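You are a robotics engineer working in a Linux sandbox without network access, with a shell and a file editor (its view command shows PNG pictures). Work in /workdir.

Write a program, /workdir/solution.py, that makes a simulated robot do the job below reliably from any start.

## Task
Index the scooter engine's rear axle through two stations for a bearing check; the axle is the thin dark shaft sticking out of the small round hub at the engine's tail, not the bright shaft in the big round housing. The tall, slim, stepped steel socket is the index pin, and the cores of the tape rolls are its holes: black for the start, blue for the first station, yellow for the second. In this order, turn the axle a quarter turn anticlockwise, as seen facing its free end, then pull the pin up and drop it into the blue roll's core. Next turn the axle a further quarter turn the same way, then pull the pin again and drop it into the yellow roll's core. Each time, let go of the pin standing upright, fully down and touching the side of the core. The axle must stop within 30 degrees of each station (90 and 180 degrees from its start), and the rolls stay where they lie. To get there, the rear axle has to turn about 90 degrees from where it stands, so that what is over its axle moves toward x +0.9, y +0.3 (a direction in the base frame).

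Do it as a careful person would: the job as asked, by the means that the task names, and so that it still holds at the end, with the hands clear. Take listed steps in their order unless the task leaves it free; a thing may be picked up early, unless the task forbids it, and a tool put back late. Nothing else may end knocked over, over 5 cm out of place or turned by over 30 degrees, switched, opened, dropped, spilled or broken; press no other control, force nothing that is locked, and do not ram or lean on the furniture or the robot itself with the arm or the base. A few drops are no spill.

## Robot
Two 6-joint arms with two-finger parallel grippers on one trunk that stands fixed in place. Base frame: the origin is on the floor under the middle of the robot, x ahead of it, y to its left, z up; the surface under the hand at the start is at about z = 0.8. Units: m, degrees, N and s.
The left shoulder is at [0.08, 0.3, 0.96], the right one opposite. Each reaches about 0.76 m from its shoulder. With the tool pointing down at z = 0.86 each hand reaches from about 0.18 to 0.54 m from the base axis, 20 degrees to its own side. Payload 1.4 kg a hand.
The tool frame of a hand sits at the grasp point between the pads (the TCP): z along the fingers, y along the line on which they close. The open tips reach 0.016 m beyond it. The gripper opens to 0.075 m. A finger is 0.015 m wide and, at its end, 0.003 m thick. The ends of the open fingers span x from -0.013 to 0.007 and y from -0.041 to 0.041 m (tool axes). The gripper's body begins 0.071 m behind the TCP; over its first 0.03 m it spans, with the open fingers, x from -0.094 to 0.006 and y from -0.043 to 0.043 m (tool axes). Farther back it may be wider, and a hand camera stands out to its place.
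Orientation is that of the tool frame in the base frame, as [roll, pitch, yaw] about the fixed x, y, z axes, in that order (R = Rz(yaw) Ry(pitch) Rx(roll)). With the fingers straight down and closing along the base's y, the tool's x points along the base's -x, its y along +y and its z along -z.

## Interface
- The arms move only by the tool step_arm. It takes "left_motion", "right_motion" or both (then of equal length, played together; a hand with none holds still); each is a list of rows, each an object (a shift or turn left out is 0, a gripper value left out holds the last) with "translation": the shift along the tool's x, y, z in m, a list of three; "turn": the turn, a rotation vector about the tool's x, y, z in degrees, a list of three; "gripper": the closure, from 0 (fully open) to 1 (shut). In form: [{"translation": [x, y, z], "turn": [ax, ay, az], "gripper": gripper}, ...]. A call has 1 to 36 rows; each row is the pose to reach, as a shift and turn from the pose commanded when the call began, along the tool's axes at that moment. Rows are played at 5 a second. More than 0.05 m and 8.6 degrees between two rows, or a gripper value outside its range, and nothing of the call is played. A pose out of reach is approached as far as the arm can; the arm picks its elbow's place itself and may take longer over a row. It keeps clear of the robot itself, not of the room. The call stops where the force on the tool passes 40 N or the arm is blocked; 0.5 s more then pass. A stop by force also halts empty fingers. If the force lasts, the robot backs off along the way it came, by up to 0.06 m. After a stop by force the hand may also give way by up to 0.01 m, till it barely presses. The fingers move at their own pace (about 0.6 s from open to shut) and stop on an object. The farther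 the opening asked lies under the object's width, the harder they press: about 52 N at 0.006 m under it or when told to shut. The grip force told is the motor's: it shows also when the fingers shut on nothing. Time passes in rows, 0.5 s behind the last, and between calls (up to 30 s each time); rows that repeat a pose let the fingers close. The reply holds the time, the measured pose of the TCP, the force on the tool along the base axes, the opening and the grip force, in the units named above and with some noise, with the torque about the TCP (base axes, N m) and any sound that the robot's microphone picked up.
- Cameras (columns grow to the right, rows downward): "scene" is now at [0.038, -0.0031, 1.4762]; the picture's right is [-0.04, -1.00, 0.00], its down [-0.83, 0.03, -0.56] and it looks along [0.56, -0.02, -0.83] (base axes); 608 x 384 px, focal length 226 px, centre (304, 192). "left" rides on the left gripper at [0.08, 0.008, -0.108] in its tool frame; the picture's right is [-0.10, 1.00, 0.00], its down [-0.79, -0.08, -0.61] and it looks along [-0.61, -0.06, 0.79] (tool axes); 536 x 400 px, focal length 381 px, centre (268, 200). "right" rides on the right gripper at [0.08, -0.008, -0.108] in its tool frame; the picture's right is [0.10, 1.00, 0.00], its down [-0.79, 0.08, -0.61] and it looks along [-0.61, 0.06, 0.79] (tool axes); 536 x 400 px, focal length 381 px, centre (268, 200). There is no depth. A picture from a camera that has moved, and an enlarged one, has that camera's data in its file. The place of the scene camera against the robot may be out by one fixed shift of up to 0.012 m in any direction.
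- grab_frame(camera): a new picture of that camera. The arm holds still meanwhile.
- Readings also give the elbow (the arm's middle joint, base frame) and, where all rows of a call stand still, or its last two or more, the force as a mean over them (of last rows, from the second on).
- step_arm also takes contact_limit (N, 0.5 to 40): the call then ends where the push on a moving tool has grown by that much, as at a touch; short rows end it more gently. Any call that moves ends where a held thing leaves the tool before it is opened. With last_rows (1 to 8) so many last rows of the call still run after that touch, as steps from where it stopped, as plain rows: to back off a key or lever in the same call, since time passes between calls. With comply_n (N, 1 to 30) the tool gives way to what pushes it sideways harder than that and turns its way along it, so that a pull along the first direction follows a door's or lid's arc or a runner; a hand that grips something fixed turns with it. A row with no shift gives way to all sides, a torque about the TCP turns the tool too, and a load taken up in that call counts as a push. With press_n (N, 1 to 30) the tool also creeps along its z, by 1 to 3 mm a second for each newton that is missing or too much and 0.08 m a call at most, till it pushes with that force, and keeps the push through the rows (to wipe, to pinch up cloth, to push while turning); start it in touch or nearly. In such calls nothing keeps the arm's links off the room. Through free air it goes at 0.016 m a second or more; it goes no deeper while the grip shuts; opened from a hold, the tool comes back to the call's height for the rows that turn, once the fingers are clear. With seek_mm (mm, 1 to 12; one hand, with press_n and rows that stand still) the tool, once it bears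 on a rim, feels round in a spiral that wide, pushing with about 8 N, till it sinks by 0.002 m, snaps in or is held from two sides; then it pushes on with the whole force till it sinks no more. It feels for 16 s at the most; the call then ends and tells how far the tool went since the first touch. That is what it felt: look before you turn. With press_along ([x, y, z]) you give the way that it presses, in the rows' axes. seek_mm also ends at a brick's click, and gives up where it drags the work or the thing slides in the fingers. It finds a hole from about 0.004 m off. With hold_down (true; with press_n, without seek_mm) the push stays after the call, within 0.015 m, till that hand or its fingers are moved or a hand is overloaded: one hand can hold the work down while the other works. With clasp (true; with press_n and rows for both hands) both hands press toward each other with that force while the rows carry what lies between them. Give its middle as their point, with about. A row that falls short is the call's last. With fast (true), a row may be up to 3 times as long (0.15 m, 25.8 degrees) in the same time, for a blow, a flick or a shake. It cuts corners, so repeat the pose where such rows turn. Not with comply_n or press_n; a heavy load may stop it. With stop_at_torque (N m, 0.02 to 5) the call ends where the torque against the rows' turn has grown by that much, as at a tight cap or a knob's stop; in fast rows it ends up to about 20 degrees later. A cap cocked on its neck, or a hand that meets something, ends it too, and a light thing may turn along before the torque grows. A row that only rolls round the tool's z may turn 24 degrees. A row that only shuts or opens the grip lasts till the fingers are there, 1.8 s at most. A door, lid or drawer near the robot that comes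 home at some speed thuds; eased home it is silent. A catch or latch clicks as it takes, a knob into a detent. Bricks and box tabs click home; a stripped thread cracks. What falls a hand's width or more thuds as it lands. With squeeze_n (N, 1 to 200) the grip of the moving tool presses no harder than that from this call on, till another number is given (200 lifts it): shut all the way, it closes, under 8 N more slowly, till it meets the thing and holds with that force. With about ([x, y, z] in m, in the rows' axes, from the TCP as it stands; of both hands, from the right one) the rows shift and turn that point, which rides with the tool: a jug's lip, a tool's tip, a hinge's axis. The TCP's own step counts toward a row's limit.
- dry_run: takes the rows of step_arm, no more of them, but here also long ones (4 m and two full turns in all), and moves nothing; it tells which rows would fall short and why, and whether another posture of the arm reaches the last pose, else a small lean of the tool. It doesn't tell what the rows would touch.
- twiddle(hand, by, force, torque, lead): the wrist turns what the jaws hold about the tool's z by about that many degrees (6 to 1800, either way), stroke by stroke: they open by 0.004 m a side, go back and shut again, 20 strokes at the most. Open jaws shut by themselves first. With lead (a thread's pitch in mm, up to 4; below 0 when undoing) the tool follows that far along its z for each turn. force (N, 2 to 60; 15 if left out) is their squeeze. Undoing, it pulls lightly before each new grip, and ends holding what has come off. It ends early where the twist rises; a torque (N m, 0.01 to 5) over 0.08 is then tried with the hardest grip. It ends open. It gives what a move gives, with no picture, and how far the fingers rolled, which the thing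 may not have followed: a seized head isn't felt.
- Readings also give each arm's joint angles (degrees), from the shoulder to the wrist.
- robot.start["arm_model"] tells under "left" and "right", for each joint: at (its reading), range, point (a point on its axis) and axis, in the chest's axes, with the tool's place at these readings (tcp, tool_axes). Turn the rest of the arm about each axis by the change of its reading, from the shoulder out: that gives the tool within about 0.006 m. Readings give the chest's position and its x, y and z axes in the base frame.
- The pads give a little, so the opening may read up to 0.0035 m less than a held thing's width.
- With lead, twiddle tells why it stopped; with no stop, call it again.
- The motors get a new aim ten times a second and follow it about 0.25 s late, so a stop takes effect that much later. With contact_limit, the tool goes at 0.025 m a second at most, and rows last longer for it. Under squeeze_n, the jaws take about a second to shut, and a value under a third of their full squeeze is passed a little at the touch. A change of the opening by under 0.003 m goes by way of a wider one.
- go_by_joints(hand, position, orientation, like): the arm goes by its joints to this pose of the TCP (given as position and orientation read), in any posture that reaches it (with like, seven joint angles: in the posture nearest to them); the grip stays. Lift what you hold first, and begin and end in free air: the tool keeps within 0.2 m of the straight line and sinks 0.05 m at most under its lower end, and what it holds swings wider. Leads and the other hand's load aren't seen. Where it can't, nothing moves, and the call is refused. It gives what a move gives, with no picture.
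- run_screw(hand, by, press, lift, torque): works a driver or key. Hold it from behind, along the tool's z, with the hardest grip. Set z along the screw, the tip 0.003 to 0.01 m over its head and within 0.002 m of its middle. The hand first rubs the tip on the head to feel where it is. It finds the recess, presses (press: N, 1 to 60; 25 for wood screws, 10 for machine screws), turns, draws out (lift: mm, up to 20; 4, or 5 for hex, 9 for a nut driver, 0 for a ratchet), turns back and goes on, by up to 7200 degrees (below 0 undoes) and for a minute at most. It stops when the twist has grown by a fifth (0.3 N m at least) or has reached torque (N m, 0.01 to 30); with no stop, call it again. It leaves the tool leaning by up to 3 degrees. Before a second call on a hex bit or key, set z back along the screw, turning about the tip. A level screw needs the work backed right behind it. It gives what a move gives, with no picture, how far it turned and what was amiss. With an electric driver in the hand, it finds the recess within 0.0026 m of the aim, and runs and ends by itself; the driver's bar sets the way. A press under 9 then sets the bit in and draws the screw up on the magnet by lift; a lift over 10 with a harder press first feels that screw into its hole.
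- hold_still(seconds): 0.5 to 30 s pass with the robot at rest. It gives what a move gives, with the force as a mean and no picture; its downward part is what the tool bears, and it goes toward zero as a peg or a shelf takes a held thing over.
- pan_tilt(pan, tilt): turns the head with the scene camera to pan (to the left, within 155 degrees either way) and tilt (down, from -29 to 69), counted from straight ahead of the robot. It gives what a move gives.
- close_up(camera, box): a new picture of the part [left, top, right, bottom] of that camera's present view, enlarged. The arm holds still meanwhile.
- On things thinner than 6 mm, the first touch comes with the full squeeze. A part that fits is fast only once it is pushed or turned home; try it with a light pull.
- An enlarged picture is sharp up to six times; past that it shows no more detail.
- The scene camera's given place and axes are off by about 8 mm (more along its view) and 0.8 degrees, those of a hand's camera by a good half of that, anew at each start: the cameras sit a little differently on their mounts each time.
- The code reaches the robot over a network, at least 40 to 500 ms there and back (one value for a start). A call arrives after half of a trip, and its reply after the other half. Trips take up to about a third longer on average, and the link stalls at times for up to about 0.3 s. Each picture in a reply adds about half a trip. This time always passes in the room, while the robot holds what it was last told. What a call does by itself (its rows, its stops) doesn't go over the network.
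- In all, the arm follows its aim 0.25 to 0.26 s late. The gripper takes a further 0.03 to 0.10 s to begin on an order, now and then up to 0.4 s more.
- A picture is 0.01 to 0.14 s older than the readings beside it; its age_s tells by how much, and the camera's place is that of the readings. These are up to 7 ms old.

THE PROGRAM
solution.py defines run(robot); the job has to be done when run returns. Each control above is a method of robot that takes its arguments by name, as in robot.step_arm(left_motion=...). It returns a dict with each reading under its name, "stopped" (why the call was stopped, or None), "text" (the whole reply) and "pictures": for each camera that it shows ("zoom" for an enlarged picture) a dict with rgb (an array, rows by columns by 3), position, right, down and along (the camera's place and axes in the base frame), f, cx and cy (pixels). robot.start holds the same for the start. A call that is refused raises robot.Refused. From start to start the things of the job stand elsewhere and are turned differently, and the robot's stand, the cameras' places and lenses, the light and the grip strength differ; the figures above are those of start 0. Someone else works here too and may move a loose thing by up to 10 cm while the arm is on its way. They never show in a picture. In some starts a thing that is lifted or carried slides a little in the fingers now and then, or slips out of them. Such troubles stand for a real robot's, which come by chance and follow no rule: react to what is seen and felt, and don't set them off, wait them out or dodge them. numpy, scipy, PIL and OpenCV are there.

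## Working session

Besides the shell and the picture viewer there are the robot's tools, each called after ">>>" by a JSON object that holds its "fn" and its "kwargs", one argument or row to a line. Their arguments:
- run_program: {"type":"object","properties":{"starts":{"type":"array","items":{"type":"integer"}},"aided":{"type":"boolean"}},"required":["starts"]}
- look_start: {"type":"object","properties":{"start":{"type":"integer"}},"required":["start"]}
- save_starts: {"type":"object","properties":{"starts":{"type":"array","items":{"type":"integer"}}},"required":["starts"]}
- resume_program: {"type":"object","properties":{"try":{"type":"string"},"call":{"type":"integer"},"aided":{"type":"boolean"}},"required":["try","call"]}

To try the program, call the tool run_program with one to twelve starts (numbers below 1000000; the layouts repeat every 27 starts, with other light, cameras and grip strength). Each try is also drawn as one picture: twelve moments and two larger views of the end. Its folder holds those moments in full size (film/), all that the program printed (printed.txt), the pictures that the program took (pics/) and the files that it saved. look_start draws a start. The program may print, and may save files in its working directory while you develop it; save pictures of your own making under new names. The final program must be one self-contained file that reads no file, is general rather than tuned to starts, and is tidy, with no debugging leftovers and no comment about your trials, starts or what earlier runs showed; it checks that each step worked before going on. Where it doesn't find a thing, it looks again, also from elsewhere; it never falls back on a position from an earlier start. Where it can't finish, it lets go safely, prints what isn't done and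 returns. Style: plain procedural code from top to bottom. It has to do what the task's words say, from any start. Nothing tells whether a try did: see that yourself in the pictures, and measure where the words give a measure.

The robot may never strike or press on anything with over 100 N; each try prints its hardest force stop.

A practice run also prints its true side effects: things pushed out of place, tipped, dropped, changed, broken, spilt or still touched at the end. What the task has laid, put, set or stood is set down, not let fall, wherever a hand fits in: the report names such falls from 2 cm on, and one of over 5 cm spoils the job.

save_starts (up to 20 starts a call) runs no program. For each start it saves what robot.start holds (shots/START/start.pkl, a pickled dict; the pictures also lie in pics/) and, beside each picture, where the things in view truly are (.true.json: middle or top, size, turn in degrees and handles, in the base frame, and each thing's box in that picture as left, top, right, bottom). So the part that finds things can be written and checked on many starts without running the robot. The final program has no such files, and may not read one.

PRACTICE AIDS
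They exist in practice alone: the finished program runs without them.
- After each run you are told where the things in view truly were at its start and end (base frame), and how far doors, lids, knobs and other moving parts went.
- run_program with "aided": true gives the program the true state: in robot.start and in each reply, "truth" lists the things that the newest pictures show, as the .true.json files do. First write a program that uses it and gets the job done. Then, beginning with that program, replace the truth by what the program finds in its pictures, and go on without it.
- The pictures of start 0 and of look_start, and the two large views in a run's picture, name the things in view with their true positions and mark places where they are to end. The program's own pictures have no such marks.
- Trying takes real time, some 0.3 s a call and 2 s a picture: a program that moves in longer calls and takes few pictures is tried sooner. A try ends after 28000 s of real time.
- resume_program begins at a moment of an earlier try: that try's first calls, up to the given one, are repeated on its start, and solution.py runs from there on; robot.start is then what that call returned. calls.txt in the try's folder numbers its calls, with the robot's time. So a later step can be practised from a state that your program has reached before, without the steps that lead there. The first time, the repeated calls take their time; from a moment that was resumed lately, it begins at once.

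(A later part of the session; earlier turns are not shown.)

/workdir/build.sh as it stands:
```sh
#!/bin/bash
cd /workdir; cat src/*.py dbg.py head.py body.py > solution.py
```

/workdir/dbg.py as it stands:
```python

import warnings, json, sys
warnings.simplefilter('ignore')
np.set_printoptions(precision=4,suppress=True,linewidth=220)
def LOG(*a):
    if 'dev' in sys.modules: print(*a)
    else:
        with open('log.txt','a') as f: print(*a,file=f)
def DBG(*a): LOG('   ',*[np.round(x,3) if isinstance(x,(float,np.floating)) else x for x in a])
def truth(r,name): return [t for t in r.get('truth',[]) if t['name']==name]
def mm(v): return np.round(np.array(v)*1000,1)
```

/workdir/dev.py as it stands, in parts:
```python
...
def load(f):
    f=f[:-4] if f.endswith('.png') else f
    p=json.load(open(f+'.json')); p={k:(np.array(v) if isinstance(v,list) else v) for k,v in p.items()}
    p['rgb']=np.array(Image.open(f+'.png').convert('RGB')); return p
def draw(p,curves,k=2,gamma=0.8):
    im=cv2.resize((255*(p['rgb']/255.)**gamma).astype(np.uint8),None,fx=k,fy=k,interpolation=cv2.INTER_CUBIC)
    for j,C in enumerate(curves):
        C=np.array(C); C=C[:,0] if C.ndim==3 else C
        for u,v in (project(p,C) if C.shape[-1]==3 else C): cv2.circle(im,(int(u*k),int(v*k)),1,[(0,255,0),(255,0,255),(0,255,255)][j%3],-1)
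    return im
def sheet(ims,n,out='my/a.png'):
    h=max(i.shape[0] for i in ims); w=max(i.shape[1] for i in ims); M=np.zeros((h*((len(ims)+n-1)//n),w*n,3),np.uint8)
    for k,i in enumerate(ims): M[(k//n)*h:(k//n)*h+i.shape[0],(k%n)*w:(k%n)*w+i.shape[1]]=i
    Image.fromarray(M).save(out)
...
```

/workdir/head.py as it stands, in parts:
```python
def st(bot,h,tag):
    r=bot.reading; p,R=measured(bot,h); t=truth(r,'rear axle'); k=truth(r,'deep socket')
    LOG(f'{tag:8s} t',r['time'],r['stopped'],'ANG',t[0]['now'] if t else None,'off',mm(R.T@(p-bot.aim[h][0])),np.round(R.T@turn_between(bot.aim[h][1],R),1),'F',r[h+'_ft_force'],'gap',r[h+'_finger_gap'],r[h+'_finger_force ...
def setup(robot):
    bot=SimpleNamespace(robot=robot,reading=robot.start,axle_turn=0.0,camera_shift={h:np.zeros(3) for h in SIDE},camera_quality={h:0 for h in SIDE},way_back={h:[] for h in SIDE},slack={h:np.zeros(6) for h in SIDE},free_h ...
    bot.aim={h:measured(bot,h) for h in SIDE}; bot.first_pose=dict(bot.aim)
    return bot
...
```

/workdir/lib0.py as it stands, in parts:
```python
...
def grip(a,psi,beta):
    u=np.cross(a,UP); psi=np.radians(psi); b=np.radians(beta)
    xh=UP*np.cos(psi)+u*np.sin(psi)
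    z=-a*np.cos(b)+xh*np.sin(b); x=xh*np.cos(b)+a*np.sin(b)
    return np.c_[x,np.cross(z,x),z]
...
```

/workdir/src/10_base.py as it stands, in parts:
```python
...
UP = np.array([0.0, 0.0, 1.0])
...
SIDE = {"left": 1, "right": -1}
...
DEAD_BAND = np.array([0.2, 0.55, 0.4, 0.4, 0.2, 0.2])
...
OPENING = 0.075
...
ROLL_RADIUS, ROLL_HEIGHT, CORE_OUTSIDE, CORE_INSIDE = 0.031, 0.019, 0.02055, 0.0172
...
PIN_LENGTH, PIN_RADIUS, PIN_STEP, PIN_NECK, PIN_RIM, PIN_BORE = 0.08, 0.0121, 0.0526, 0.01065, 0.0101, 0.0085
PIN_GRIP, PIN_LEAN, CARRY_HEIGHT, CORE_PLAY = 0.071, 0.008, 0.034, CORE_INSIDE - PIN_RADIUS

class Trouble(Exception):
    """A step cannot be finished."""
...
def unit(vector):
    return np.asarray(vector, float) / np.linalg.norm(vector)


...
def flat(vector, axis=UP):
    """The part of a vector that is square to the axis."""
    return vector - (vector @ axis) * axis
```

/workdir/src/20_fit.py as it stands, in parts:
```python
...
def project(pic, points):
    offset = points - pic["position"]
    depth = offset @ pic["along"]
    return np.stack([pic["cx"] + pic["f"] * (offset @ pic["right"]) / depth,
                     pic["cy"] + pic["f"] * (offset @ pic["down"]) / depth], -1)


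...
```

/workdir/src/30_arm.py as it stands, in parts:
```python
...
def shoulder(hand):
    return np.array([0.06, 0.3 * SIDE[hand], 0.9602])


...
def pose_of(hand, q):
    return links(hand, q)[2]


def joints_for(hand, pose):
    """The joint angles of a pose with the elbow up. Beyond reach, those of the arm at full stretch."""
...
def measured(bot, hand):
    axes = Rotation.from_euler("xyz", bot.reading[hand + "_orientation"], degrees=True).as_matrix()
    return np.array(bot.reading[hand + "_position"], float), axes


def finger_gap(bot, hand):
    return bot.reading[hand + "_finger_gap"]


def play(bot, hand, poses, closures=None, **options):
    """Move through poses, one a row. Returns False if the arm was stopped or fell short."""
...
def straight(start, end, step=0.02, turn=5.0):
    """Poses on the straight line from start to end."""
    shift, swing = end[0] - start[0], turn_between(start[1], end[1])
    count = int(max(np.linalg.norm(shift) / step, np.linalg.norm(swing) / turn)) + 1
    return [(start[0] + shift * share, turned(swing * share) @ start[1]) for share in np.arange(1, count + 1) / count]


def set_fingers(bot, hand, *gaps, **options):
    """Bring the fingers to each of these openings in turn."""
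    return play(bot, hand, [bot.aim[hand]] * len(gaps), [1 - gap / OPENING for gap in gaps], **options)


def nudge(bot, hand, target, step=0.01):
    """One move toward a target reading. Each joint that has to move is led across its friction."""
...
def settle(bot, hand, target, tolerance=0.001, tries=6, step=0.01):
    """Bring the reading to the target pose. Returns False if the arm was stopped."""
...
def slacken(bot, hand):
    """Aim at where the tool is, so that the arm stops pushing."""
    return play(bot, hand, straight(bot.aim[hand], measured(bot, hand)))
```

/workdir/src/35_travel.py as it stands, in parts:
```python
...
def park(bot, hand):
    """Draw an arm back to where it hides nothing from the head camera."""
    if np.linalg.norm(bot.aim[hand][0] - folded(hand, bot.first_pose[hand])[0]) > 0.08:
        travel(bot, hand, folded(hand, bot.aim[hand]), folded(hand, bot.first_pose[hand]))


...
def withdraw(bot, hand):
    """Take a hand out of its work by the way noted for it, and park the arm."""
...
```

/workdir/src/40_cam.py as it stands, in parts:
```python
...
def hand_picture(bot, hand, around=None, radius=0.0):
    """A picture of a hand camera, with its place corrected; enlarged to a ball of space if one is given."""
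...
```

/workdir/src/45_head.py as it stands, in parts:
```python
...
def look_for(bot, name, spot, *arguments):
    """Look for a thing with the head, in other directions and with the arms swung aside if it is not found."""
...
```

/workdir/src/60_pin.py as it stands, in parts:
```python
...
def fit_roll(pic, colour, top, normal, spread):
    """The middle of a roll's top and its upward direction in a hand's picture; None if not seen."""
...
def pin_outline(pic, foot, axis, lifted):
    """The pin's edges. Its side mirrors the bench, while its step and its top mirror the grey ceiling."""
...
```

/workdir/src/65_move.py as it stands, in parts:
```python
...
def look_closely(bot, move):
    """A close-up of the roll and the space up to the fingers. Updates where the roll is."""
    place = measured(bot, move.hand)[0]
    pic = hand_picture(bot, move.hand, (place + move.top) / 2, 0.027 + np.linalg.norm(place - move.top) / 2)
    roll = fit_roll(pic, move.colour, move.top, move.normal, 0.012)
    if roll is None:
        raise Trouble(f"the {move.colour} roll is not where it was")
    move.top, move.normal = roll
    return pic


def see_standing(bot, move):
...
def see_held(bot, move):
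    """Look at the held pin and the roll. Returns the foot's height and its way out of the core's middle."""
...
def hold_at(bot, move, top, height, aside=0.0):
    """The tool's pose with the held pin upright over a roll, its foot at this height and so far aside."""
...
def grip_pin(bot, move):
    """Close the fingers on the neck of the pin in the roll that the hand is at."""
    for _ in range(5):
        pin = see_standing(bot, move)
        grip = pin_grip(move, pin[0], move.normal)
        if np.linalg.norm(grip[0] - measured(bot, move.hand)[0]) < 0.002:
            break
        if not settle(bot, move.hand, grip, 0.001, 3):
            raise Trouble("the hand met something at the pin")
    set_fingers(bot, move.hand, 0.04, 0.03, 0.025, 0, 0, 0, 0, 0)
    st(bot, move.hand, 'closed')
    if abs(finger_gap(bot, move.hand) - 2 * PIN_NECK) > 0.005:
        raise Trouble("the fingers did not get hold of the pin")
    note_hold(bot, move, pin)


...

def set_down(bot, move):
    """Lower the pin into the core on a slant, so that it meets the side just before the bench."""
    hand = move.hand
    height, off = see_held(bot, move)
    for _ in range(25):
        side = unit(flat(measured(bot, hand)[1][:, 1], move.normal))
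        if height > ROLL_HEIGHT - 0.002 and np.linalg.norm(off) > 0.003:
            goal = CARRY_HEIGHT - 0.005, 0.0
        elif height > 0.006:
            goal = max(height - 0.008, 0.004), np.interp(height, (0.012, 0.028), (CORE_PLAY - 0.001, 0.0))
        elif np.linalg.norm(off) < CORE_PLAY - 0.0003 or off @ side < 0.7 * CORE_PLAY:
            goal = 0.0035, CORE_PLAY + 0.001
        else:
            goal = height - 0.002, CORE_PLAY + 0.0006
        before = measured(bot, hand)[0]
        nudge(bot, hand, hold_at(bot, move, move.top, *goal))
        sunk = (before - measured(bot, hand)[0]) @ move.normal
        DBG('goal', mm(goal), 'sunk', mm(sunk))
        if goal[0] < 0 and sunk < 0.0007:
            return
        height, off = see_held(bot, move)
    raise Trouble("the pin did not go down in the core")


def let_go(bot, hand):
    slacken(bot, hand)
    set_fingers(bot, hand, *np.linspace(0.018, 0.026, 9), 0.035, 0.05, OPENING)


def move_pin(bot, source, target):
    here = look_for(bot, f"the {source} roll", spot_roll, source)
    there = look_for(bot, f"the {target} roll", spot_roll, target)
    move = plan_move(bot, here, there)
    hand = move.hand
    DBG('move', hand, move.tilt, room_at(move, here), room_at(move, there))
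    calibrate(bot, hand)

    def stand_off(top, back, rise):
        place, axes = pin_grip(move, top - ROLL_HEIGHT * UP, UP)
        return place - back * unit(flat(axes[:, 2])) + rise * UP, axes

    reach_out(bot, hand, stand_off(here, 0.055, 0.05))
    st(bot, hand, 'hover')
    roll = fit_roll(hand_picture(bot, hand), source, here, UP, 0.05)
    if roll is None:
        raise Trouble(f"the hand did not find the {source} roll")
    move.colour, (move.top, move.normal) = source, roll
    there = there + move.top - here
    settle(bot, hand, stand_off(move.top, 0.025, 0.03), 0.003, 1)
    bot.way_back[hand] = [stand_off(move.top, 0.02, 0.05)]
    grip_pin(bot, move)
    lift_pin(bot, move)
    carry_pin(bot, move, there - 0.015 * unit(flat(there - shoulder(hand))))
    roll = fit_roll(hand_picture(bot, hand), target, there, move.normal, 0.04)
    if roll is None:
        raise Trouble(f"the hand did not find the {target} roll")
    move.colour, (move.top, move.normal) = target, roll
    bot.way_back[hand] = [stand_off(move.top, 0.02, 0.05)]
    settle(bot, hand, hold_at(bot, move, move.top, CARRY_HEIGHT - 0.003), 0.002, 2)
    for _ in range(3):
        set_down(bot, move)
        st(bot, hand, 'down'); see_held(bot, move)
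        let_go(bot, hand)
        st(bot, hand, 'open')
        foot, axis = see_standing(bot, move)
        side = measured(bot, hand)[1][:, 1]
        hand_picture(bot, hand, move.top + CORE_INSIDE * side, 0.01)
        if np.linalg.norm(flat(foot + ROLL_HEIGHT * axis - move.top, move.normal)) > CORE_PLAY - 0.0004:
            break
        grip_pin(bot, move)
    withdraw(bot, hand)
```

View /workdir/my/a.png

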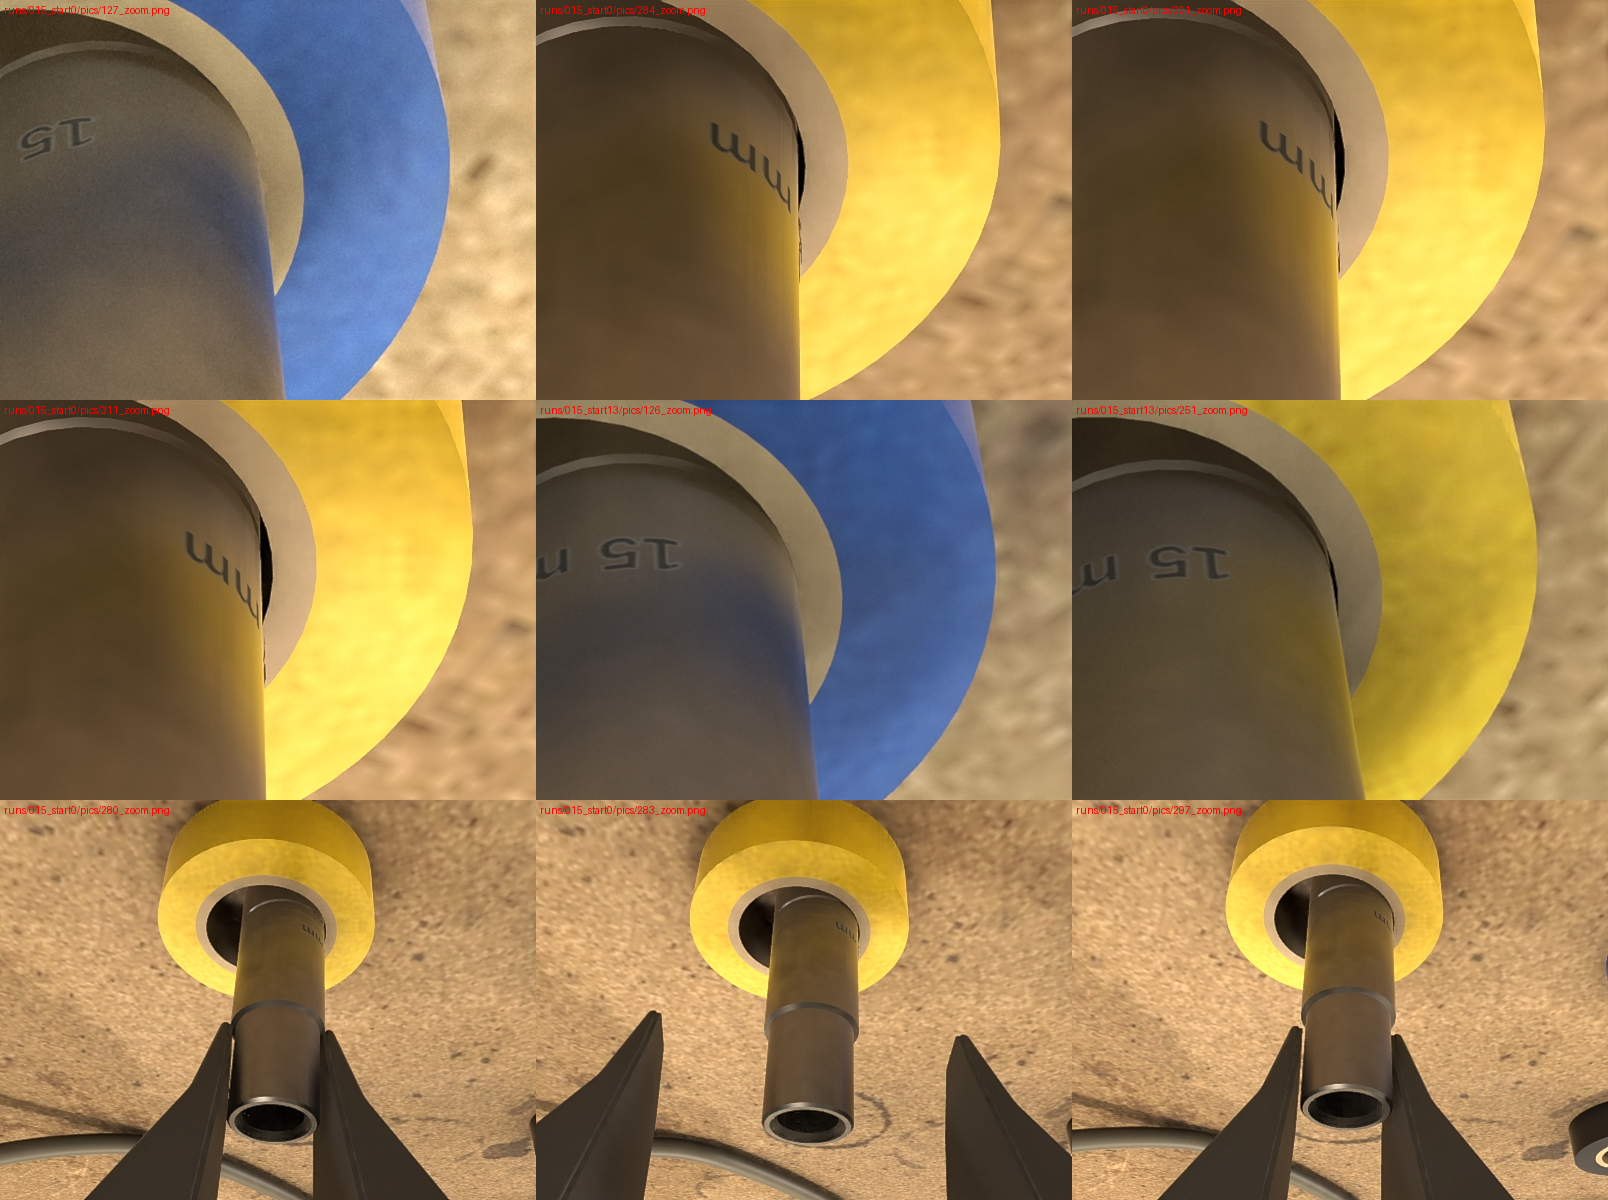

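```bash
cd /workdir && grep -h "roll black" runs/015_start*/log.txt | sed 's/.*tape//' | tr '\n' ' '; python3 - <<'E'
def sub(f,*pairs):
    s=open(f).read()
    for a,b in zip(pairs[::2],pairs[1::2]):
        assert s.count(a)==1,(f,a,s.count(a)); s=s.replace(a,b)
    open(f,'w').write(s)
sub('src/10_base.py','0.071, 0.008, 0.034,','0.053, 0.008, 0.04,')
s=open('src/65_move.py').read()
a=s.index('def set_down'); b=s.index('def move_pin')
s=s[:a]+'''def set_down(bot, move):
    """Lower the pin into the core, bring it to the side just over the bench, and go on down till it stands."""
    hand = move.hand
    for _ in range(20):
        height, off = see_held(bot, move)
        if height < 0.005:
            break
        if height > ROLL_HEIGHT - 0.002 and np.linalg.norm(off) > 0.003:
            goal = np.clip(height - 0.004, 0.026, 0.032), 0.0
        else:
            goal = max(height - 0.008, 0.0035), np.interp(height, (0.012, 0.028), (CORE_PLAY / 2, 0.0))
        nudge(bot, hand, hold_at(bot, move, move.top, *goal))
    else:
        raise Trouble("the pin did not go into the core")
    swing_aside(bot, hand, gap_aside(bot, move, off) + 0.0003)
    for _ in range(6):
        height, off = see_held(bot, move)
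        place, axes = measured(bot, hand)
        nudge(bot, hand, (place - 0.002 * move.normal + (gap_aside(bot, move, off) + 0.0002) * axes[:, 1], axes))
        DBG('sunk', mm((place - measured(bot, hand)[0]) @ move.normal))
        if height < 0.001 and (place - measured(bot, hand)[0]) @ move.normal < 0.001:
            return
    raise Trouble("the pin did not get down to the bench")


def gap_aside(bot, move, off):
    """How far a pin that is this much out of the core's middle can go along the tool's y."""
    aside = off @ measured(bot, move.hand)[1][:, 1]
    return max(np.sqrt(max(CORE_PLAY ** 2 - off @ off + aside ** 2, 0)) - aside, 0)


def swing_aside(bot, hand, distance):
    """Shift the tool along its y by the first joint alone, which leaves its height as it is."""
    start, axes = measured(bot, hand)
    per_metre = -SIDE[hand] * np.degrees(1 / np.linalg.norm(flat(start - shoulder(hand))))
    for _ in range(4):
        to_go = distance - (measured(bot, hand)[0] - start) @ axes[:, 1]
        DBG('aside', mm(to_go))
        if to_go < 0.0003:
            return
        q = joints_for(hand, bot.aim[hand])
        q[0] += to_go * per_metre + 0.85 * (np.sign(per_metre) * DEAD_BAND[0] - bot.slack[hand][0])
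        play(bot, hand, straight(bot.aim[hand], pose_of(hand, q), 0.0007))


def let_go(bot, move):
    """Open the fingers, and let the trailing one ease the standing pin against the core's side."""
    hand, gap = move.hand, 2 * PIN_RADIUS + 0.008
    slacken(bot, hand)
    set_fingers(bot, hand, *np.linspace(gap - 0.012, gap, 8), gap)
    st(bot, hand, 'open')
    for attempt in range(4):
        foot, axis = see_standing(bot, move)
        off = flat(foot + ROLL_HEIGHT * axis - move.top, move.normal)
        place, axes = measured(bot, hand)
        hand_picture(bot, hand, move.top + CORE_INSIDE * axes[:, 1], 0.01)
        if attempt and np.linalg.norm(off) > CORE_PLAY - 0.0003:
            set_fingers(bot, hand, 0.05, OPENING)
            return
        to_pin = (foot + PIN_GRIP * axis - place) @ axes[:, 1] + finger_gap(bot, hand) / 2 - PIN_RADIUS
        DBG('to_pin', mm(to_pin), 'gap', mm(gap_aside(bot, move, off)))
        swing_aside(bot, hand, to_pin + gap_aside(bot, move, off) + 0.0007 * (attempt + 1))
        gap += 0.004
        set_fingers(bot, hand, gap, gap)
        st(bot, hand, 'pushed')
    raise Trouble("the pin does not touch the core's side")


'''+s[b:]
a=s.index('    for _ in range(3):\n        set_down'); b=s.index('    withdraw(bot, hand)')
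s=s[:a]+'''    set_down(bot, move)
    st(bot, hand, 'down'); see_held(bot, move)
    let_go(bot, move)
'''+s[b:]
open('src/65_move.py','w').write(s)
sub('src/65_move.py','''        if np.linalg.norm(grip[0] - measured(bot, move.hand)[0]) < 0.002:
''','''        if (np.abs((grip[0] - measured(bot, move.hand)[0]) @ grip[1]) < [0.003, 0.0015, 0.003]).all():
''','settle(bot, move.hand, grip, 0.001, 3)','settle(bot, move.hand, grip, 0.0015, 2)','0.04, 0.03, 0.025, 0, 0, 0, 0, 0)','0.04, 0.032, 0.028, 0, 0, 0, 0, 0)','- 2 * PIN_NECK) > 0.005','- 2 * PIN_RADIUS) > 0.005',
'stand_off(here, 0.055, 0.05)','stand_off(here, 0.055, 0.07)','stand_off(move.top, 0.025, 0.03)','stand_off(move.top, 0.03, 0.035)','''    bot.way_back[hand] = [stand_off(move.top, 0.02, 0.05)]
    grip''','''    bot.way_back[hand] = [stand_off(move.top, 0.03, 0.07)]
    grip''','''    bot.way_back[hand] = [stand_off(move.top, 0.02, 0.05)]
    settle''','''    bot.way_back[hand] = [stand_off(move.top, 0.03, 0.07)]
    settle''','CARRY_HEIGHT - 0.003), 0.002, 2)','CARRY_HEIGHT - 0.006), 0.003, 2)',
'''    pic = hand_picture(bot, move.hand, (place + move.top) / 2, 0.027 + np.linalg.norm(place - move.top) / 2)
''','''    pic = hand_picture(bot, move.hand, (place + move.top) / 2 + 0.006 * UP, 0.036 + np.linalg.norm(place - move.top) / 2)
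''')
E
cat > body.py <<'E'
def run(robot):
    bot=setup(robot)
    try:
        for h in SIDE: park(bot,h)
        hub=look_for(bot,'axle',spot_hub); bot.free_hands=[hand for hand in SIDE if (bot.first_pose[hand][0] - hub[0]) @ hub[1] > -0.03]
        move_pin(bot,'black','blue'); move_pin(bot,'blue','yellow')
        st(bot,'left','end')
    except Trouble as t:
        print('TROUBLE',t); LOG('TROUBLE',t); robot.grab_frame(camera='scene'); robot.grab_frame(camera='left'); robot.grab_frame(camera='right')
E
./build.sh
cat > lg.sh <<'E'
#!/bin/bash
# compact log
grep -v -E "^    (roll|pin|held|standing|hub|spot|line|plan) |nudge" $1/log.txt | sed -E 's/ off \[.*\] F / F /; s/ None ANG/ A/; s/  +/ /g' | cut -c1-170
E
chmod +x lg.sh
```

```text
 [-0.75 -0.65 -0.47]  [-0.7  -0.61 -0.41]  [-0.85 -0.75 -0.55]  [-0.52 -0.47 -0.3 ]  [-0.49 -0.51 -0.32]  [-0.68 -0.59 -0.4 ]  [-0.71 -0.6  -0.41]  [-0.92 -0.83 -0.61]  [-0.87 -0.77 -0.57]  [-0.69 -0.59 -0.38] 
```

>>> {"fn": "run_program", "kwargs": {
  "starts": [0,4],
  "aided": true
}}

```text
start 0: the program ran to its end; ended at 38 s after 34 calls; force stops 0; side effects: deep socket is still touched; picture: runs/016_start0/film.png
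truly, at the start (base frame, m): rear axle middle [0.758, -0.287, 0.909], turned to 0.0 degrees (shut 0.0, open 360.0); deep socket middle [0.45, 0.05, 0.84], turned -90.0 degrees; insulating tape middle [0.345, -0.037, 0.809], turned -49.0 degrees; insulating tape middle [0.378, -0.164, 0.809], turned 148.0 degrees; centre stand middle [0.412, -0.456, 0.905], turned to -0.0 degrees (shut 85.0, open 0.0); long string of old sealant middle [0.504, -0.453, 0.802]; short string of old sealant middle [0.511, -0.448, 0.802]; grey hose middle [0.584, -0.208, 0.844]; gearbox cover middle [0.597, 0.339, 0.807], turned -86.0 degrees; water pump pliers middle [0.631, -0.434, 0.809], turned -90.0 degrees; insulating tape middle [0.45, 0.05, 0.809], turned -90.0 degrees; pliers handle middle [0.628, -0.418, 0.81], turned to -0.0 degrees (shut -3.0, open 28.0); grease brush middle [0.63, 0.14, 0.808], turned 2.0 degrees; battery pack middle [0.65, 0.45, 0.822], turned -90.0 degrees; piston middle [0.67, 0.19, 0.823], turned -70.0 degrees; scooter engine middle [0.631, -0.476, 1.034], turned -161.0 degrees
truly, at the end (base frame, m): rear axle middle [0.758, -0.287, 0.909], turned to 0.0 degrees (shut 0.0, open 360.0); deep socket middle [0.347, -0.036, 0.846], turned -106.0 degrees; insulating tape middle [0.345, -0.037, 0.809], turned -49.0 degrees; insulating tape middle [0.378, -0.164, 0.809], turned 148.0 degrees; insulating tape middle [0.447, 0.052, 0.809], turned -90.0 degrees; crankshaft middle [0.514, -0.378, 1.063], turned to 0.0 degrees (shut 0.0, open 360.0); centre stand middle [0.412, -0.456, 0.905], turned to -0.0 degrees (shut 85.0, open 0.0); grey hose middle [0.584, -0.208, 0.844]; grease brush middle [0.63, 0.14, 0.808], turned 2.0 degrees; long string of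 old sealant middle [0.504, -0.453, 0.802]; scooter engine middle [0.631, -0.476, 1.034], turned -161.0 degrees; piston middle [0.67, 0.19, 0.823], turned -70.0 degrees; water pump pliers middle [0.631, -0.434, 0.809], turned -90.0 degrees; lighter middle [0.329, -0.637, 0.834], turned -165.0 degrees; pliers handle middle [0.628, -0.418, 0.81], turned to -0.0 degrees (shut -3.0, open 28.0)
truly, parts that move: rear axle turns from 0 (shut) to 360 (open) degrees: 0 at the start, 0 to 0 on the way, 0 at the end; centre stand turns from 85 (shut) to 0 (open) degrees: -0 at the start, -0 to -0 on the way, -0 at the end; pliers handle turns from -3 (shut) to 28 (open) degrees: -0 at the start, -0 to -0 on the way, -0 at the end; engine spark plug turns from 0 (shut) to 360 (open) degrees: 0 at the start, 0 to 0 on the way, 0 at the end; crankshaft turns from 0 (shut) to 360 (open) degrees: 0 at the start, 0 to 0 on the way, 0 at the end
TROUBLE the pin is no longer in the fingers

start 4: the program ran to its end; ended at 116 s after 103 calls; force stops 0; side effects: none; picture: runs/016_start4/film.png
truly, at the start (base frame, m): rear axle middle [0.758, -0.387, 0.909], turned to 0.0 degrees (shut 0.0, open 360.0); deep socket middle [0.45, -0.05, 0.84], turned -90.0 degrees; insulating tape middle [0.353, -0.15, 0.809], turned 175.0 degrees; insulating tape middle [0.376, -0.257, 0.809], turned -133.0 degrees; grey hose middle [0.584, -0.308, 0.844]; battery pack latch middle [0.595, 0.35, 0.831], turned to -0.0 degrees (shut 0.0, open 14.0); gearbox cover middle [0.597, 0.239, 0.807], turned -86.0 degrees; centre stand middle [0.412, -0.556, 0.905], turned to -0.0 degrees (shut 85.0, open 0.0); battery pack middle [0.65, 0.35, 0.822], turned -90.0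 degrees; insulating tape middle [0.45, -0.05, 0.809], turned -90.0 degrees; crankshaft middle [0.514, -0.478, 1.063], turned to 0.0 degrees (shut 0.0, open 360.0); blue rag middle [0.616, 0.458, 0.803], its own corners [[0.544, 0.514, 0.803], [0.564, 0.386, 0.803], [0.69, 0.402, 0.805], [0.671, 0.53, 0.804]], 100% lying open; long string of old sealant middle [0.504, -0.553, 0.802]; water pump pliers middle [0.631, -0.534, 0.809], turned -90.0 degrees; pliers handle middle [0.628, -0.518, 0.81], turned to -0.0 degrees (shut -3.0, open 28.0); new spark plug middle [0.59, 0.547, 0.81], turned -82.0 degrees
truly, at the end (base frame, m): rear axle middle [0.758, -0.387, 0.909], turned to 0.0 degrees (shut 0.0, open 360.0); deep socket middle [0.377, -0.251, 0.84], turned -113.0 degrees; insulating tape middle [0.35, -0.149, 0.809], turned 176.0 degrees; insulating tape middle [0.376, -0.255, 0.809], turned -133.0 degrees; centre stand middle [0.412, -0.556, 0.905], turned to -0.0 degrees (shut 85.0, open 0.0); crankcase bolt middle [0.539, -0.496, 1.154], turned -161.0 degrees; grey hose middle [0.584, -0.308, 0.844]; crankcase bolt middle [0.535, -0.532, 1.182], turned -161.0 degrees; battery pack latch middle [0.595, 0.35, 0.831], turned to -0.0 degrees (shut 0.0, open 14.0); insulating tape middle [0.449, -0.051, 0.809], turned -90.0 degrees; gearbox cover middle [0.597, 0.239, 0.807], turned -86.0 degrees; long string of old sealant middle [0.504, -0.553, 0.802]; short string of old sealant middle [0.511, -0.548, 0.802]; battery pack middle [0.65, 0.35, 0.822], turned -90.0 degrees; scooter engine middle [0.631, -0.576, 1.034], turned -161.0 degrees; blue rag middle [0.616, 0.458, 0.803], its own corners [[0.544, 0.514, 0.803], [0.564, 0.386, 0.803], [0.69, 0.402,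 0.805], [0.671, 0.53, 0.804]], 100% lying open
truly, parts that move: rear axle turns from 0 (shut) to 360 (open) degrees: 0 at the start, 0 to 0 on the way, 0 at the end; battery pack latch turns from 0 (shut) to 14 (open) degrees: -0 at the start, -0 to -0 on the way, -0 at the end; centre stand turns from 85 (shut) to 0 (open) degrees: -0 at the start, -0 to -0 on the way, -0 at the end; crankshaft turns from 0 (shut) to 360 (open) degrees: 0 at the start, 0 to 0 on the way, 0 at the end; pliers handle turns from -3 (shut) to 28 (open) degrees: -0 at the start, -0 to -0 on the way, -0 at the end; ultrasonic cleaner start button slides from 0 (shut) to 3 (open) mm: -0 at the start, -0 to -0 on the way, -0 at the end
```

```bash
cd /workdir && grep -v nudge runs/016_start0/log.txt | tail -42 | cut -c1-170; ./lg.sh runs/016_start4; ls runs/016_start0/pics runs/016_start4/pics | grep png | tr '\n' ' '
```

```text
    spot hub [ 0.76  -0.275  0.909] 0.416 0.55
    spot black [0.45  0.055 0.819] 0.68 0.232
    spot blue [ 0.35  -0.035  0.819] 0.837 0.194
    move left 20 57.933 65.61
    calib left None [-2.7  1.6 -4.2] 1.0
hover    t 14.1 None ANG 0.0 off [ 2.3 -0.1 -2.6] [-0.   0.3 -0.1] F [-2.4, 1.6, 0.2] gap 0.075 0.0 [0.45, 0.05, 0.84] 0 [[0.345, -0.037], [0.378, -0.164], [0.45, 0.05]]
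    roll black 0.645 0.765 [456.6  48.  819.5] [-1.9 -1.2] tape [-0.74 -0.64 -0.47]
    roll black 0.651 0.757 [454.7  46.6 819.3] [-1.9 -0.9] tape [-0.75 -0.63 -0.44]
    standing 0.471
    pin False 0.708 [455.6  46.7 800.1] [-1.7 -0.8]
stands   t 16.5 FOOT [ 0.3 -0.1 -0.2] lean [0.09 0.17] rim 0.4
    roll black 0.597 0.706 [453.   45.7 819.6] [-1.9 -0.9] tape [-0.87 -0.77 -0.61]
    standing 0.456
    pin False 0.5 [453.7  45.9 800.6] [-1.8 -0.8]
stands   t 19.0 FOOT [ 0.2 -0.  -0. ] lean [0.07 0.07] rim 0.2
closed   t 22.3 None ANG 0.0 off [-0.8  0.7 -2.9] [ 0.2 -0.1  0. ] F [-2.9, 2.8, -0.3] gap 0.0231 52.3 [0.451, 0.051, 0.84] 1 [[0.345, -0.037], [0.378, -0.164], [0.45, 0.
    roll black 0.561 0.676 [451.6  48.4 820.6] [-1.9 -0.7] tape [-0.8  -0.69 -0.49]
    held 0.34 [1.  0.8 0.7]
    pin True 0.592 [454.4  44.7 841.3] [-1.2 -1.5]
held     t 25.3 FOOT [ 4.8 -1.  39.7] lean [ 0.99 -0.25] rim 5.3 hold [21.2 -0.8 49.8] [-20.9   0.9]
carried  t 28.7 None ANG 0.0 off [5.2 1.9 6.2] [0.2 1.4 0. ] F [6.7, -6.0, 0.2] gap 0.0231 52.4 [0.341, -0.025, 0.884] 2 [[0.345, -0.037], [0.378, -0.164], [0.447, 0.052]
    roll blue 0.566 0.691 [349.9 -42.1 821.3] [-2.4  0.1] tape [-0.75 -0.36  0.33]
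    roll blue 0.619 0.713 [349.3 -42.5 821.1] [-2.1  0.1] tape [-0.82 -0.39  0.26]
    held 0.278 [ 0.3  0.8 -0.8]
    pin True 0.546 [347.2 -40.2 838.8] [-3.3  0.5]
held     t 30.3 FOOT [-2.7  0.4 36.8] lean [-1.09 -0.7 ] rim 3.0 hold [22.9 -0.2 48.4] [-20.1   1. ]
    roll blue 0.583 0.684 [349.9 -41.7 820.8] [-2.2 -0.1] tape [-0.84 -0.4   0.25]
    held 0.279 [0.6 0.2 0.3]
    pin True 0.546 [348.6 -43.1 830.7] [-2.5  0.2]
held     t 31.8 FOOT [ 0.4 -1.5 28.9] lean [-0.42  0.01] rim 1.6 hold [21.7  0.3 49. ] [-19.7   1.1]
    roll blue 0.616 0.706 [350.1 -41.3 820.9] [-2.1 -0.3] tape [-0.83 -0.39  0.28]
    held 0.297 [ 1.5 -3.3 -1.8]
    pin True 0.546 [351.5 -42.8 822.4] [-2.8 -0.4]
held     t 33.6 FOOT [ 2.1  0.1 20.5] lean [-0.35 -0.67] rim 2.0 hold [20.6 -0.5 50. ] [-19.5   0.9]
    roll blue 0.633 0.721 [350.  -41.2 820.7] [-2.  -0.3] tape [-0.84 -0.39  0.29]
    held 0.334 [-0.1  0.3 -0.5]
    pin False 0.526 [350.4 -41.  816.2] [-2.5 -0.3]
held     t 35.3 FOOT [ 0.1  0.3 14.6] lean [-0.31 -0.4 ] rim 0.1 hold [22.4 -0.7 48.9] [-19.7   1.1]
    roll blue 0.634 0.721 [349.8 -41.  820.9] [-1.9 -0.2] tape [-0.86 -0.39  0.3 ]
    held 0.304 [1.  0.4 0.5]
    pin False 0.448 [351.8 -39.5 808.6] [-2.4 -0.7]
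TROUBLE the pin is no longer in the fingers
 move right 20 57.777 50.192
 calib right None [-4. -3.3 2.3] 1.0
hover t 14.0 A 0.0 F [-6.3, -3.5, -0.7] gap 0.0749 0.1 [0.45, -0.05, 0.84] 0 [[0.353, -0.15], [0.376, -0.257], [0.45, -0.05]]
stands t 16.2 FOOT [ 0.3 0. -0.1] lean [ 0.03 -0.17] rim 0.4
stands t 18.4 FOOT [-0.2 0.1 0.1] lean [ 0.12 -0.22] rim 0.2
closed t 21.5 A 0.0 F [-4.0, -1.2, 0.4] gap 0.0232 51.2 [0.449, -0.048, 0.84] 1 [[0.353, -0.15], [0.376, -0.257], [0.45, -0.05]]
held t 24.1 FOOT [ 3.3 -1. 39.6] lean [0.75 0.71] rim 3.6 hold [21.9 0. 49.9] [-21.5 1.1]
carried t 27.5 A 0.0 F [3.9, 2.3, -1.0] gap 0.0232 51.5 [0.342, -0.159, 0.884] 2 [[0.353, -0.15], [0.376, -0.257], [0.449, -0.051]]
held t 29.1 FOOT [-0.7 -0.9 34.2] lean [ 0.57 -0.8 ] rim 1.3 hold [20.6 -0.1 49.2] [-22.1 0.8]
held t 30.7 FOOT [ 0.2 -1.1 28.2] lean [-0.41 -0.42] rim 1.2 hold [22.5 -0.7 49.3] [-22. 1.1]
held t 32.3 FOOT [ 0.7 1.1 18.1] lean [-0.43 -0.67] rim 1.0 hold [21.8 -0.2 50.3] [-21.5 0.9]
held t 33.9 FOOT [-0.8 3.1 11. ] lean [-0.04 -0.3 ] rim 3.1 hold [22.7 -0.7 49. ] [-21.6 1. ]
held t 35.4 FOOT [1. 3.8 2.9] lean [ 0.24 -0.95] rim 3.6 hold [21.7 0.4 50. ] [-21.6 0.4]
 aside 1.5
 aside -0.1
held t 37.9 FOOT [-1.1 3.4 3.2] lean [ 0.45 -0.57] rim 3.4 hold [22.9 0. 48.6] [-21.7 0.7]
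 sunk 1.1
held t 39.4 FOOT [1.8 5.5 1.6] lean [ 0.17 -0.86] rim 5.6 hold [21.6 0.4 49.7] [-21.6 0.4]
 sunk 1.0
held t 41.0 FOOT [1.9 5.6 0.2] lean [-0.06 -0.84] rim 5.6 hold [21.7 0. 50.1] [-21.5 0.5]
 sunk 1.6
held t 42.4 FOOT [ 1.9 5.6 -0.8] lean [ 0.14 -0.65] rim 5.7 hold [21.7 0.5 49.7] [-21.6 0.5]
 sunk -0.1
down t 43.9 A 0.0 F [1.6, -0.4, 4.2] gap 0.0232 51.3 [0.351, -0.145, 0.84] 2 [[0.353, -0.149], [0.376, -0.257], [0.449, -0.051]]
held t 43.9 FOOT [ 2.1 5.5 -0.9] lean [ 0.05 -0.55] rim 5.8 hold [21.7 0.6 50. ] [-21.5 0.5]
open t 48.8 A 0.0 F [-0.2, -0.1, -0.5] gap 0.0319 0.0 [0.352, -0.144, 0.84] 0 [[0.353, -0.149], [0.376, -0.257], [0.449, -0.051]]
stands t 48.8 FOOT [ 2.5 5.3 -0.1] lean [-0.05 -0.3 ] rim 5.7
 to_pin 4.8 gap 0
 aside 5.5
 aside 1.3
 aside 0.8
 aside -0.3
pushed t 55.6 A 0.0 F [1.1, -1.2, -0.5] gap 0.0361 0.2 [0.351, -0.144, 0.84] 0 [[0.353, -0.149], [0.376, -0.257], [0.449, -0.051]]
stands t 55.6 FOOT [ 2.9 5.2 -0.3] lean [-0.05 -0.36] rim 5.8
 move right 20 50.195 47.851
hover t 67.5 A 0.0 F [3.3, 2.0, 1.4] gap 0.0749 0.0 [0.351, -0.144, 0.84] 0 [[0.353, -0.149], [0.376, -0.257], [0.449, -0.051]]
stands t 69.6 FOOT [ 1.7 4.9 -0.2] lean [-0. 0.17] rim 5.2
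stands t 71.9 FOOT [ 2. 5.1 -0.2] lean [ 0.18 -0.38] rim 5.4
closed t 75.2 A 0.0 F [-3.2, -0.3, 0.5] gap 0.0232 51.3 [0.351, -0.144, 0.84] 0 [[0.353, -0.149], [0.376, -0.257], [0.449, -0.051]]
held t 77.8 FOOT [ 2.9 -4.8 40.4] lean [1. 0.28] rim 5.7 hold [22.5 -0.5 49.2] [-21.6 0.1]
carried t 80.7 A 0.0 F [4.3, 1.3, -1.0] gap 0.0232 50.7 [0.364, -0.259, 0.882] 1 [[0.35, -0.149], [0.376, -0.257], [0.449, -0.051]]
held t 82.3 FOOT [-2.8 0.1 36.6] lean [ 0.74 -1.5 ] rim 2.6 hold [23.3 0.3 49.1] [-22.5 -0.1]
held t 84.2 FOOT [-3.2 -1.1 28. ] lean [ 0.88 -0.87] rim 3.2 hold [25.9 1. 47.1] [-23.1 -0. ]
held t 85.7 FOOT [ 1. 0.4 24.5] lean [-1.1 -0.42] rim 0.7 hold [24.6 0.2 48.2] [-22.9 0.1]
held t 87.4 FOOT [ 1.3 0.5 17.7] lean [-1.73 -0.21] rim 0.9 hold [22.7 0.2 48.9] [-21.7 0.1]
held t 89.0 FOOT [-0. 3. 10.2] lean [ 0.54 -0.3 ] rim 2.9 hold [23. 0.7 49. ] [-21.9 -0.1]
held t 90.5 FOOT [1.3 2.6 3.7] lean [ 0.46 -0.54] rim 2.8 hold [24.6 0.3 47.7] [-22. 0.2]
 aside 2.6
 aside -1.4
held t 93.2 FOOT [1.5 5.5 2.5] lean [-0.05 -1.67] rim 5.1 hold [23.1 0.7 49.1] [-22.1 -0.3]
 sunk 0.2
held t 94.9 FOOT [0.5 4.9 2.1] lean [ 0.82 -0.74] rim 4.7 hold [24. 0.3 48.2] [-22.2 0. ]
 sunk 2.4
held t 96.3 FOOT [-0.3 4.7 0.4] lean [-0.14 -0.58] rim 4.5 hold [25. -0.1 47.6] [-22.4 0.3]
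 sunk 0.2
down t 98.0 A 0.0 F [1.0, -1.0, 4.0] gap 0.0232 50.8 [0.375, -0.252, 0.84] 3 [[0.35, -0.149], [0.376, -0.256], [0.449, -0.051]]
held t 98.0 FOOT [-0.4 4.4 0.1] lean [-0.21 -0.08] rim 4.4 hold [25.4 -0.3 47.2] [-22.5 0.5]
open t 102.9 A 0.0 F [0.2, -1.0, -0.6] gap 0.0319 0.1 [0.377, -0.251, 0.84] 0 [[0.35, -0.149], [0.376, -0.256], [0.449, -0.051]]
stands t 102.9 FOOT [2.6 4.6 0.2] lean [-0. -0.15] rim 5.2
 to_pin 4.4 gap 0
 aside 5.1
 aside 1.4
 aside 0.8
 aside -0.4
pushed t 109.6 A 0.0 F [1.1, -0.6, 0.8] gap 0.0361 0.0 [0.377, -0.251, 0.84] 0 [[0.35, -0.149], [0.376, -0.255], [0.449, -0.051]]
stands t 109.6 FOOT [3.1 4.7 0.2] lean [ 0.05 -0.33] rim 5.6
end t 115.5 A 0.0 F [0.0, 0.4, 0.8] gap 0.0749 0.1 [0.377, -0.251, 0.84] 0 [[0.35, -0.149], [0.376, -0.255], [0.449, -0.051]]
000_left.png 000_right.png 000_scene.png 005_scene.png 006_zoom.png 007_scene.png 008_zoom.png 009_scene.png 010_zoom.png 012_left.png 015_zoom.png 017_zoom.png 022_zoom.png 025_left.png 027_zoom.png 029_zoom.png 031_zoom.png 034_zoom.png 036_zoom.png 037_scene.png 038_left.png 039_right.png 000_left.png 000_right.png 000_scene.png 005_scene.png 006_zoom.png 007_scene.png 008_zoom.png 009_scene.png 010_zoom.png 012_right.png 015_zoom.png 017_zoom.png 022_zoom.png 025_right.png 027_zoom.png 029_zoom.png 031_zoom.png 034_zoom.png 036_zoom.png 038_zoom.png 041_zoom.png 043_zoom.png 045_zoom.png 047_zoom.png 051_zoom.png 052_zoom.png 058_zoom.png 059_zoom.png 064_scene.png 065_zoom.png 066_scene.png 067_zoom.png 069_right.png 072_zoom.png 074_zoom.png 079_zoom.png 082_right.png 084_zoom.png 086_zoom.png 089_zoom.png 091_zoom.png 093_zoom.png 095_zoom.png 098_zoom.png 100_zoom.png 102_zoom.png 104_zoom.png 108_zoom.png 109_zoom.png 115_zoom.png 116_zoom.png 
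```

```bash
cd /workdir && cat > t20.py <<'E'
from dev import *
import re
def cases(run):
    """(picture, colour, roll, pin, lifted) in the picture's own (unshifted) frame is re-fitted from the log's guess"""
    L=open(f'runs/{run}/log.txt').read().split('\n'); out=[]
    zs=[f for f in sorted(glob.glob(f'runs/{run}/pics/*_zoom.png')) if load(f)['position'][2]<1.15 and load(f)['f']<1200]
    num=lambda s:np.array([float(x) for x in s.split()])
    k=0
    for i,l in enumerate(L):
        m=re.match(r'    pin (\w+) \S+ \[(.*?)\] \[(.*?)\]',l)
        if not m: continue
        r=re.match(r'    roll (\w+) \S+ \S+ \[(.*?)\] \[(.*?)\]',L[i-2])
        ax=lambda s:unit(np.r_[np.radians(num(s)),1])
        out.append(SimpleNamespace(f=zs[k],colour=r[1],top=num(r[2])/1000,n=ax(r[3]),foot=num(m[2])/1000,axis=ax(m[3]),lifted=m[1]=='True',kind=L[i-1].split()[0])); k+=1
    return out
def prep(c):
    pic=load(c.f); top,n=fit_roll(pic,c.colour,c.top,c.n,0.012); pic['position']=pic['position']+c.top-top; return pic
if __name__=='__main__':
    ims=[]
    for run,ks in (('016_start0',(1,2,3,6,7)),('016_start4',(10,17,23,25,26))):
        C=cases(run)
        for k in ks:
            c=C[k]; pic=prep(c); u,v=project(pic,c.foot+0.045*c.axis).astype(int)
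            O=pin_outline(pic,c.foot,c.axis,c.lifted)
            im=np.pad(draw(pic,[O],2,0.6),((400,400),(0,0),(0,0))); ims.append(im[400+2*(v-185):400+2*(v+205),2*(u-90):2*(u+90)])
    sheet(ims,5)
E
python3 t20.py >/dev/null
```

```text
(no output)
```

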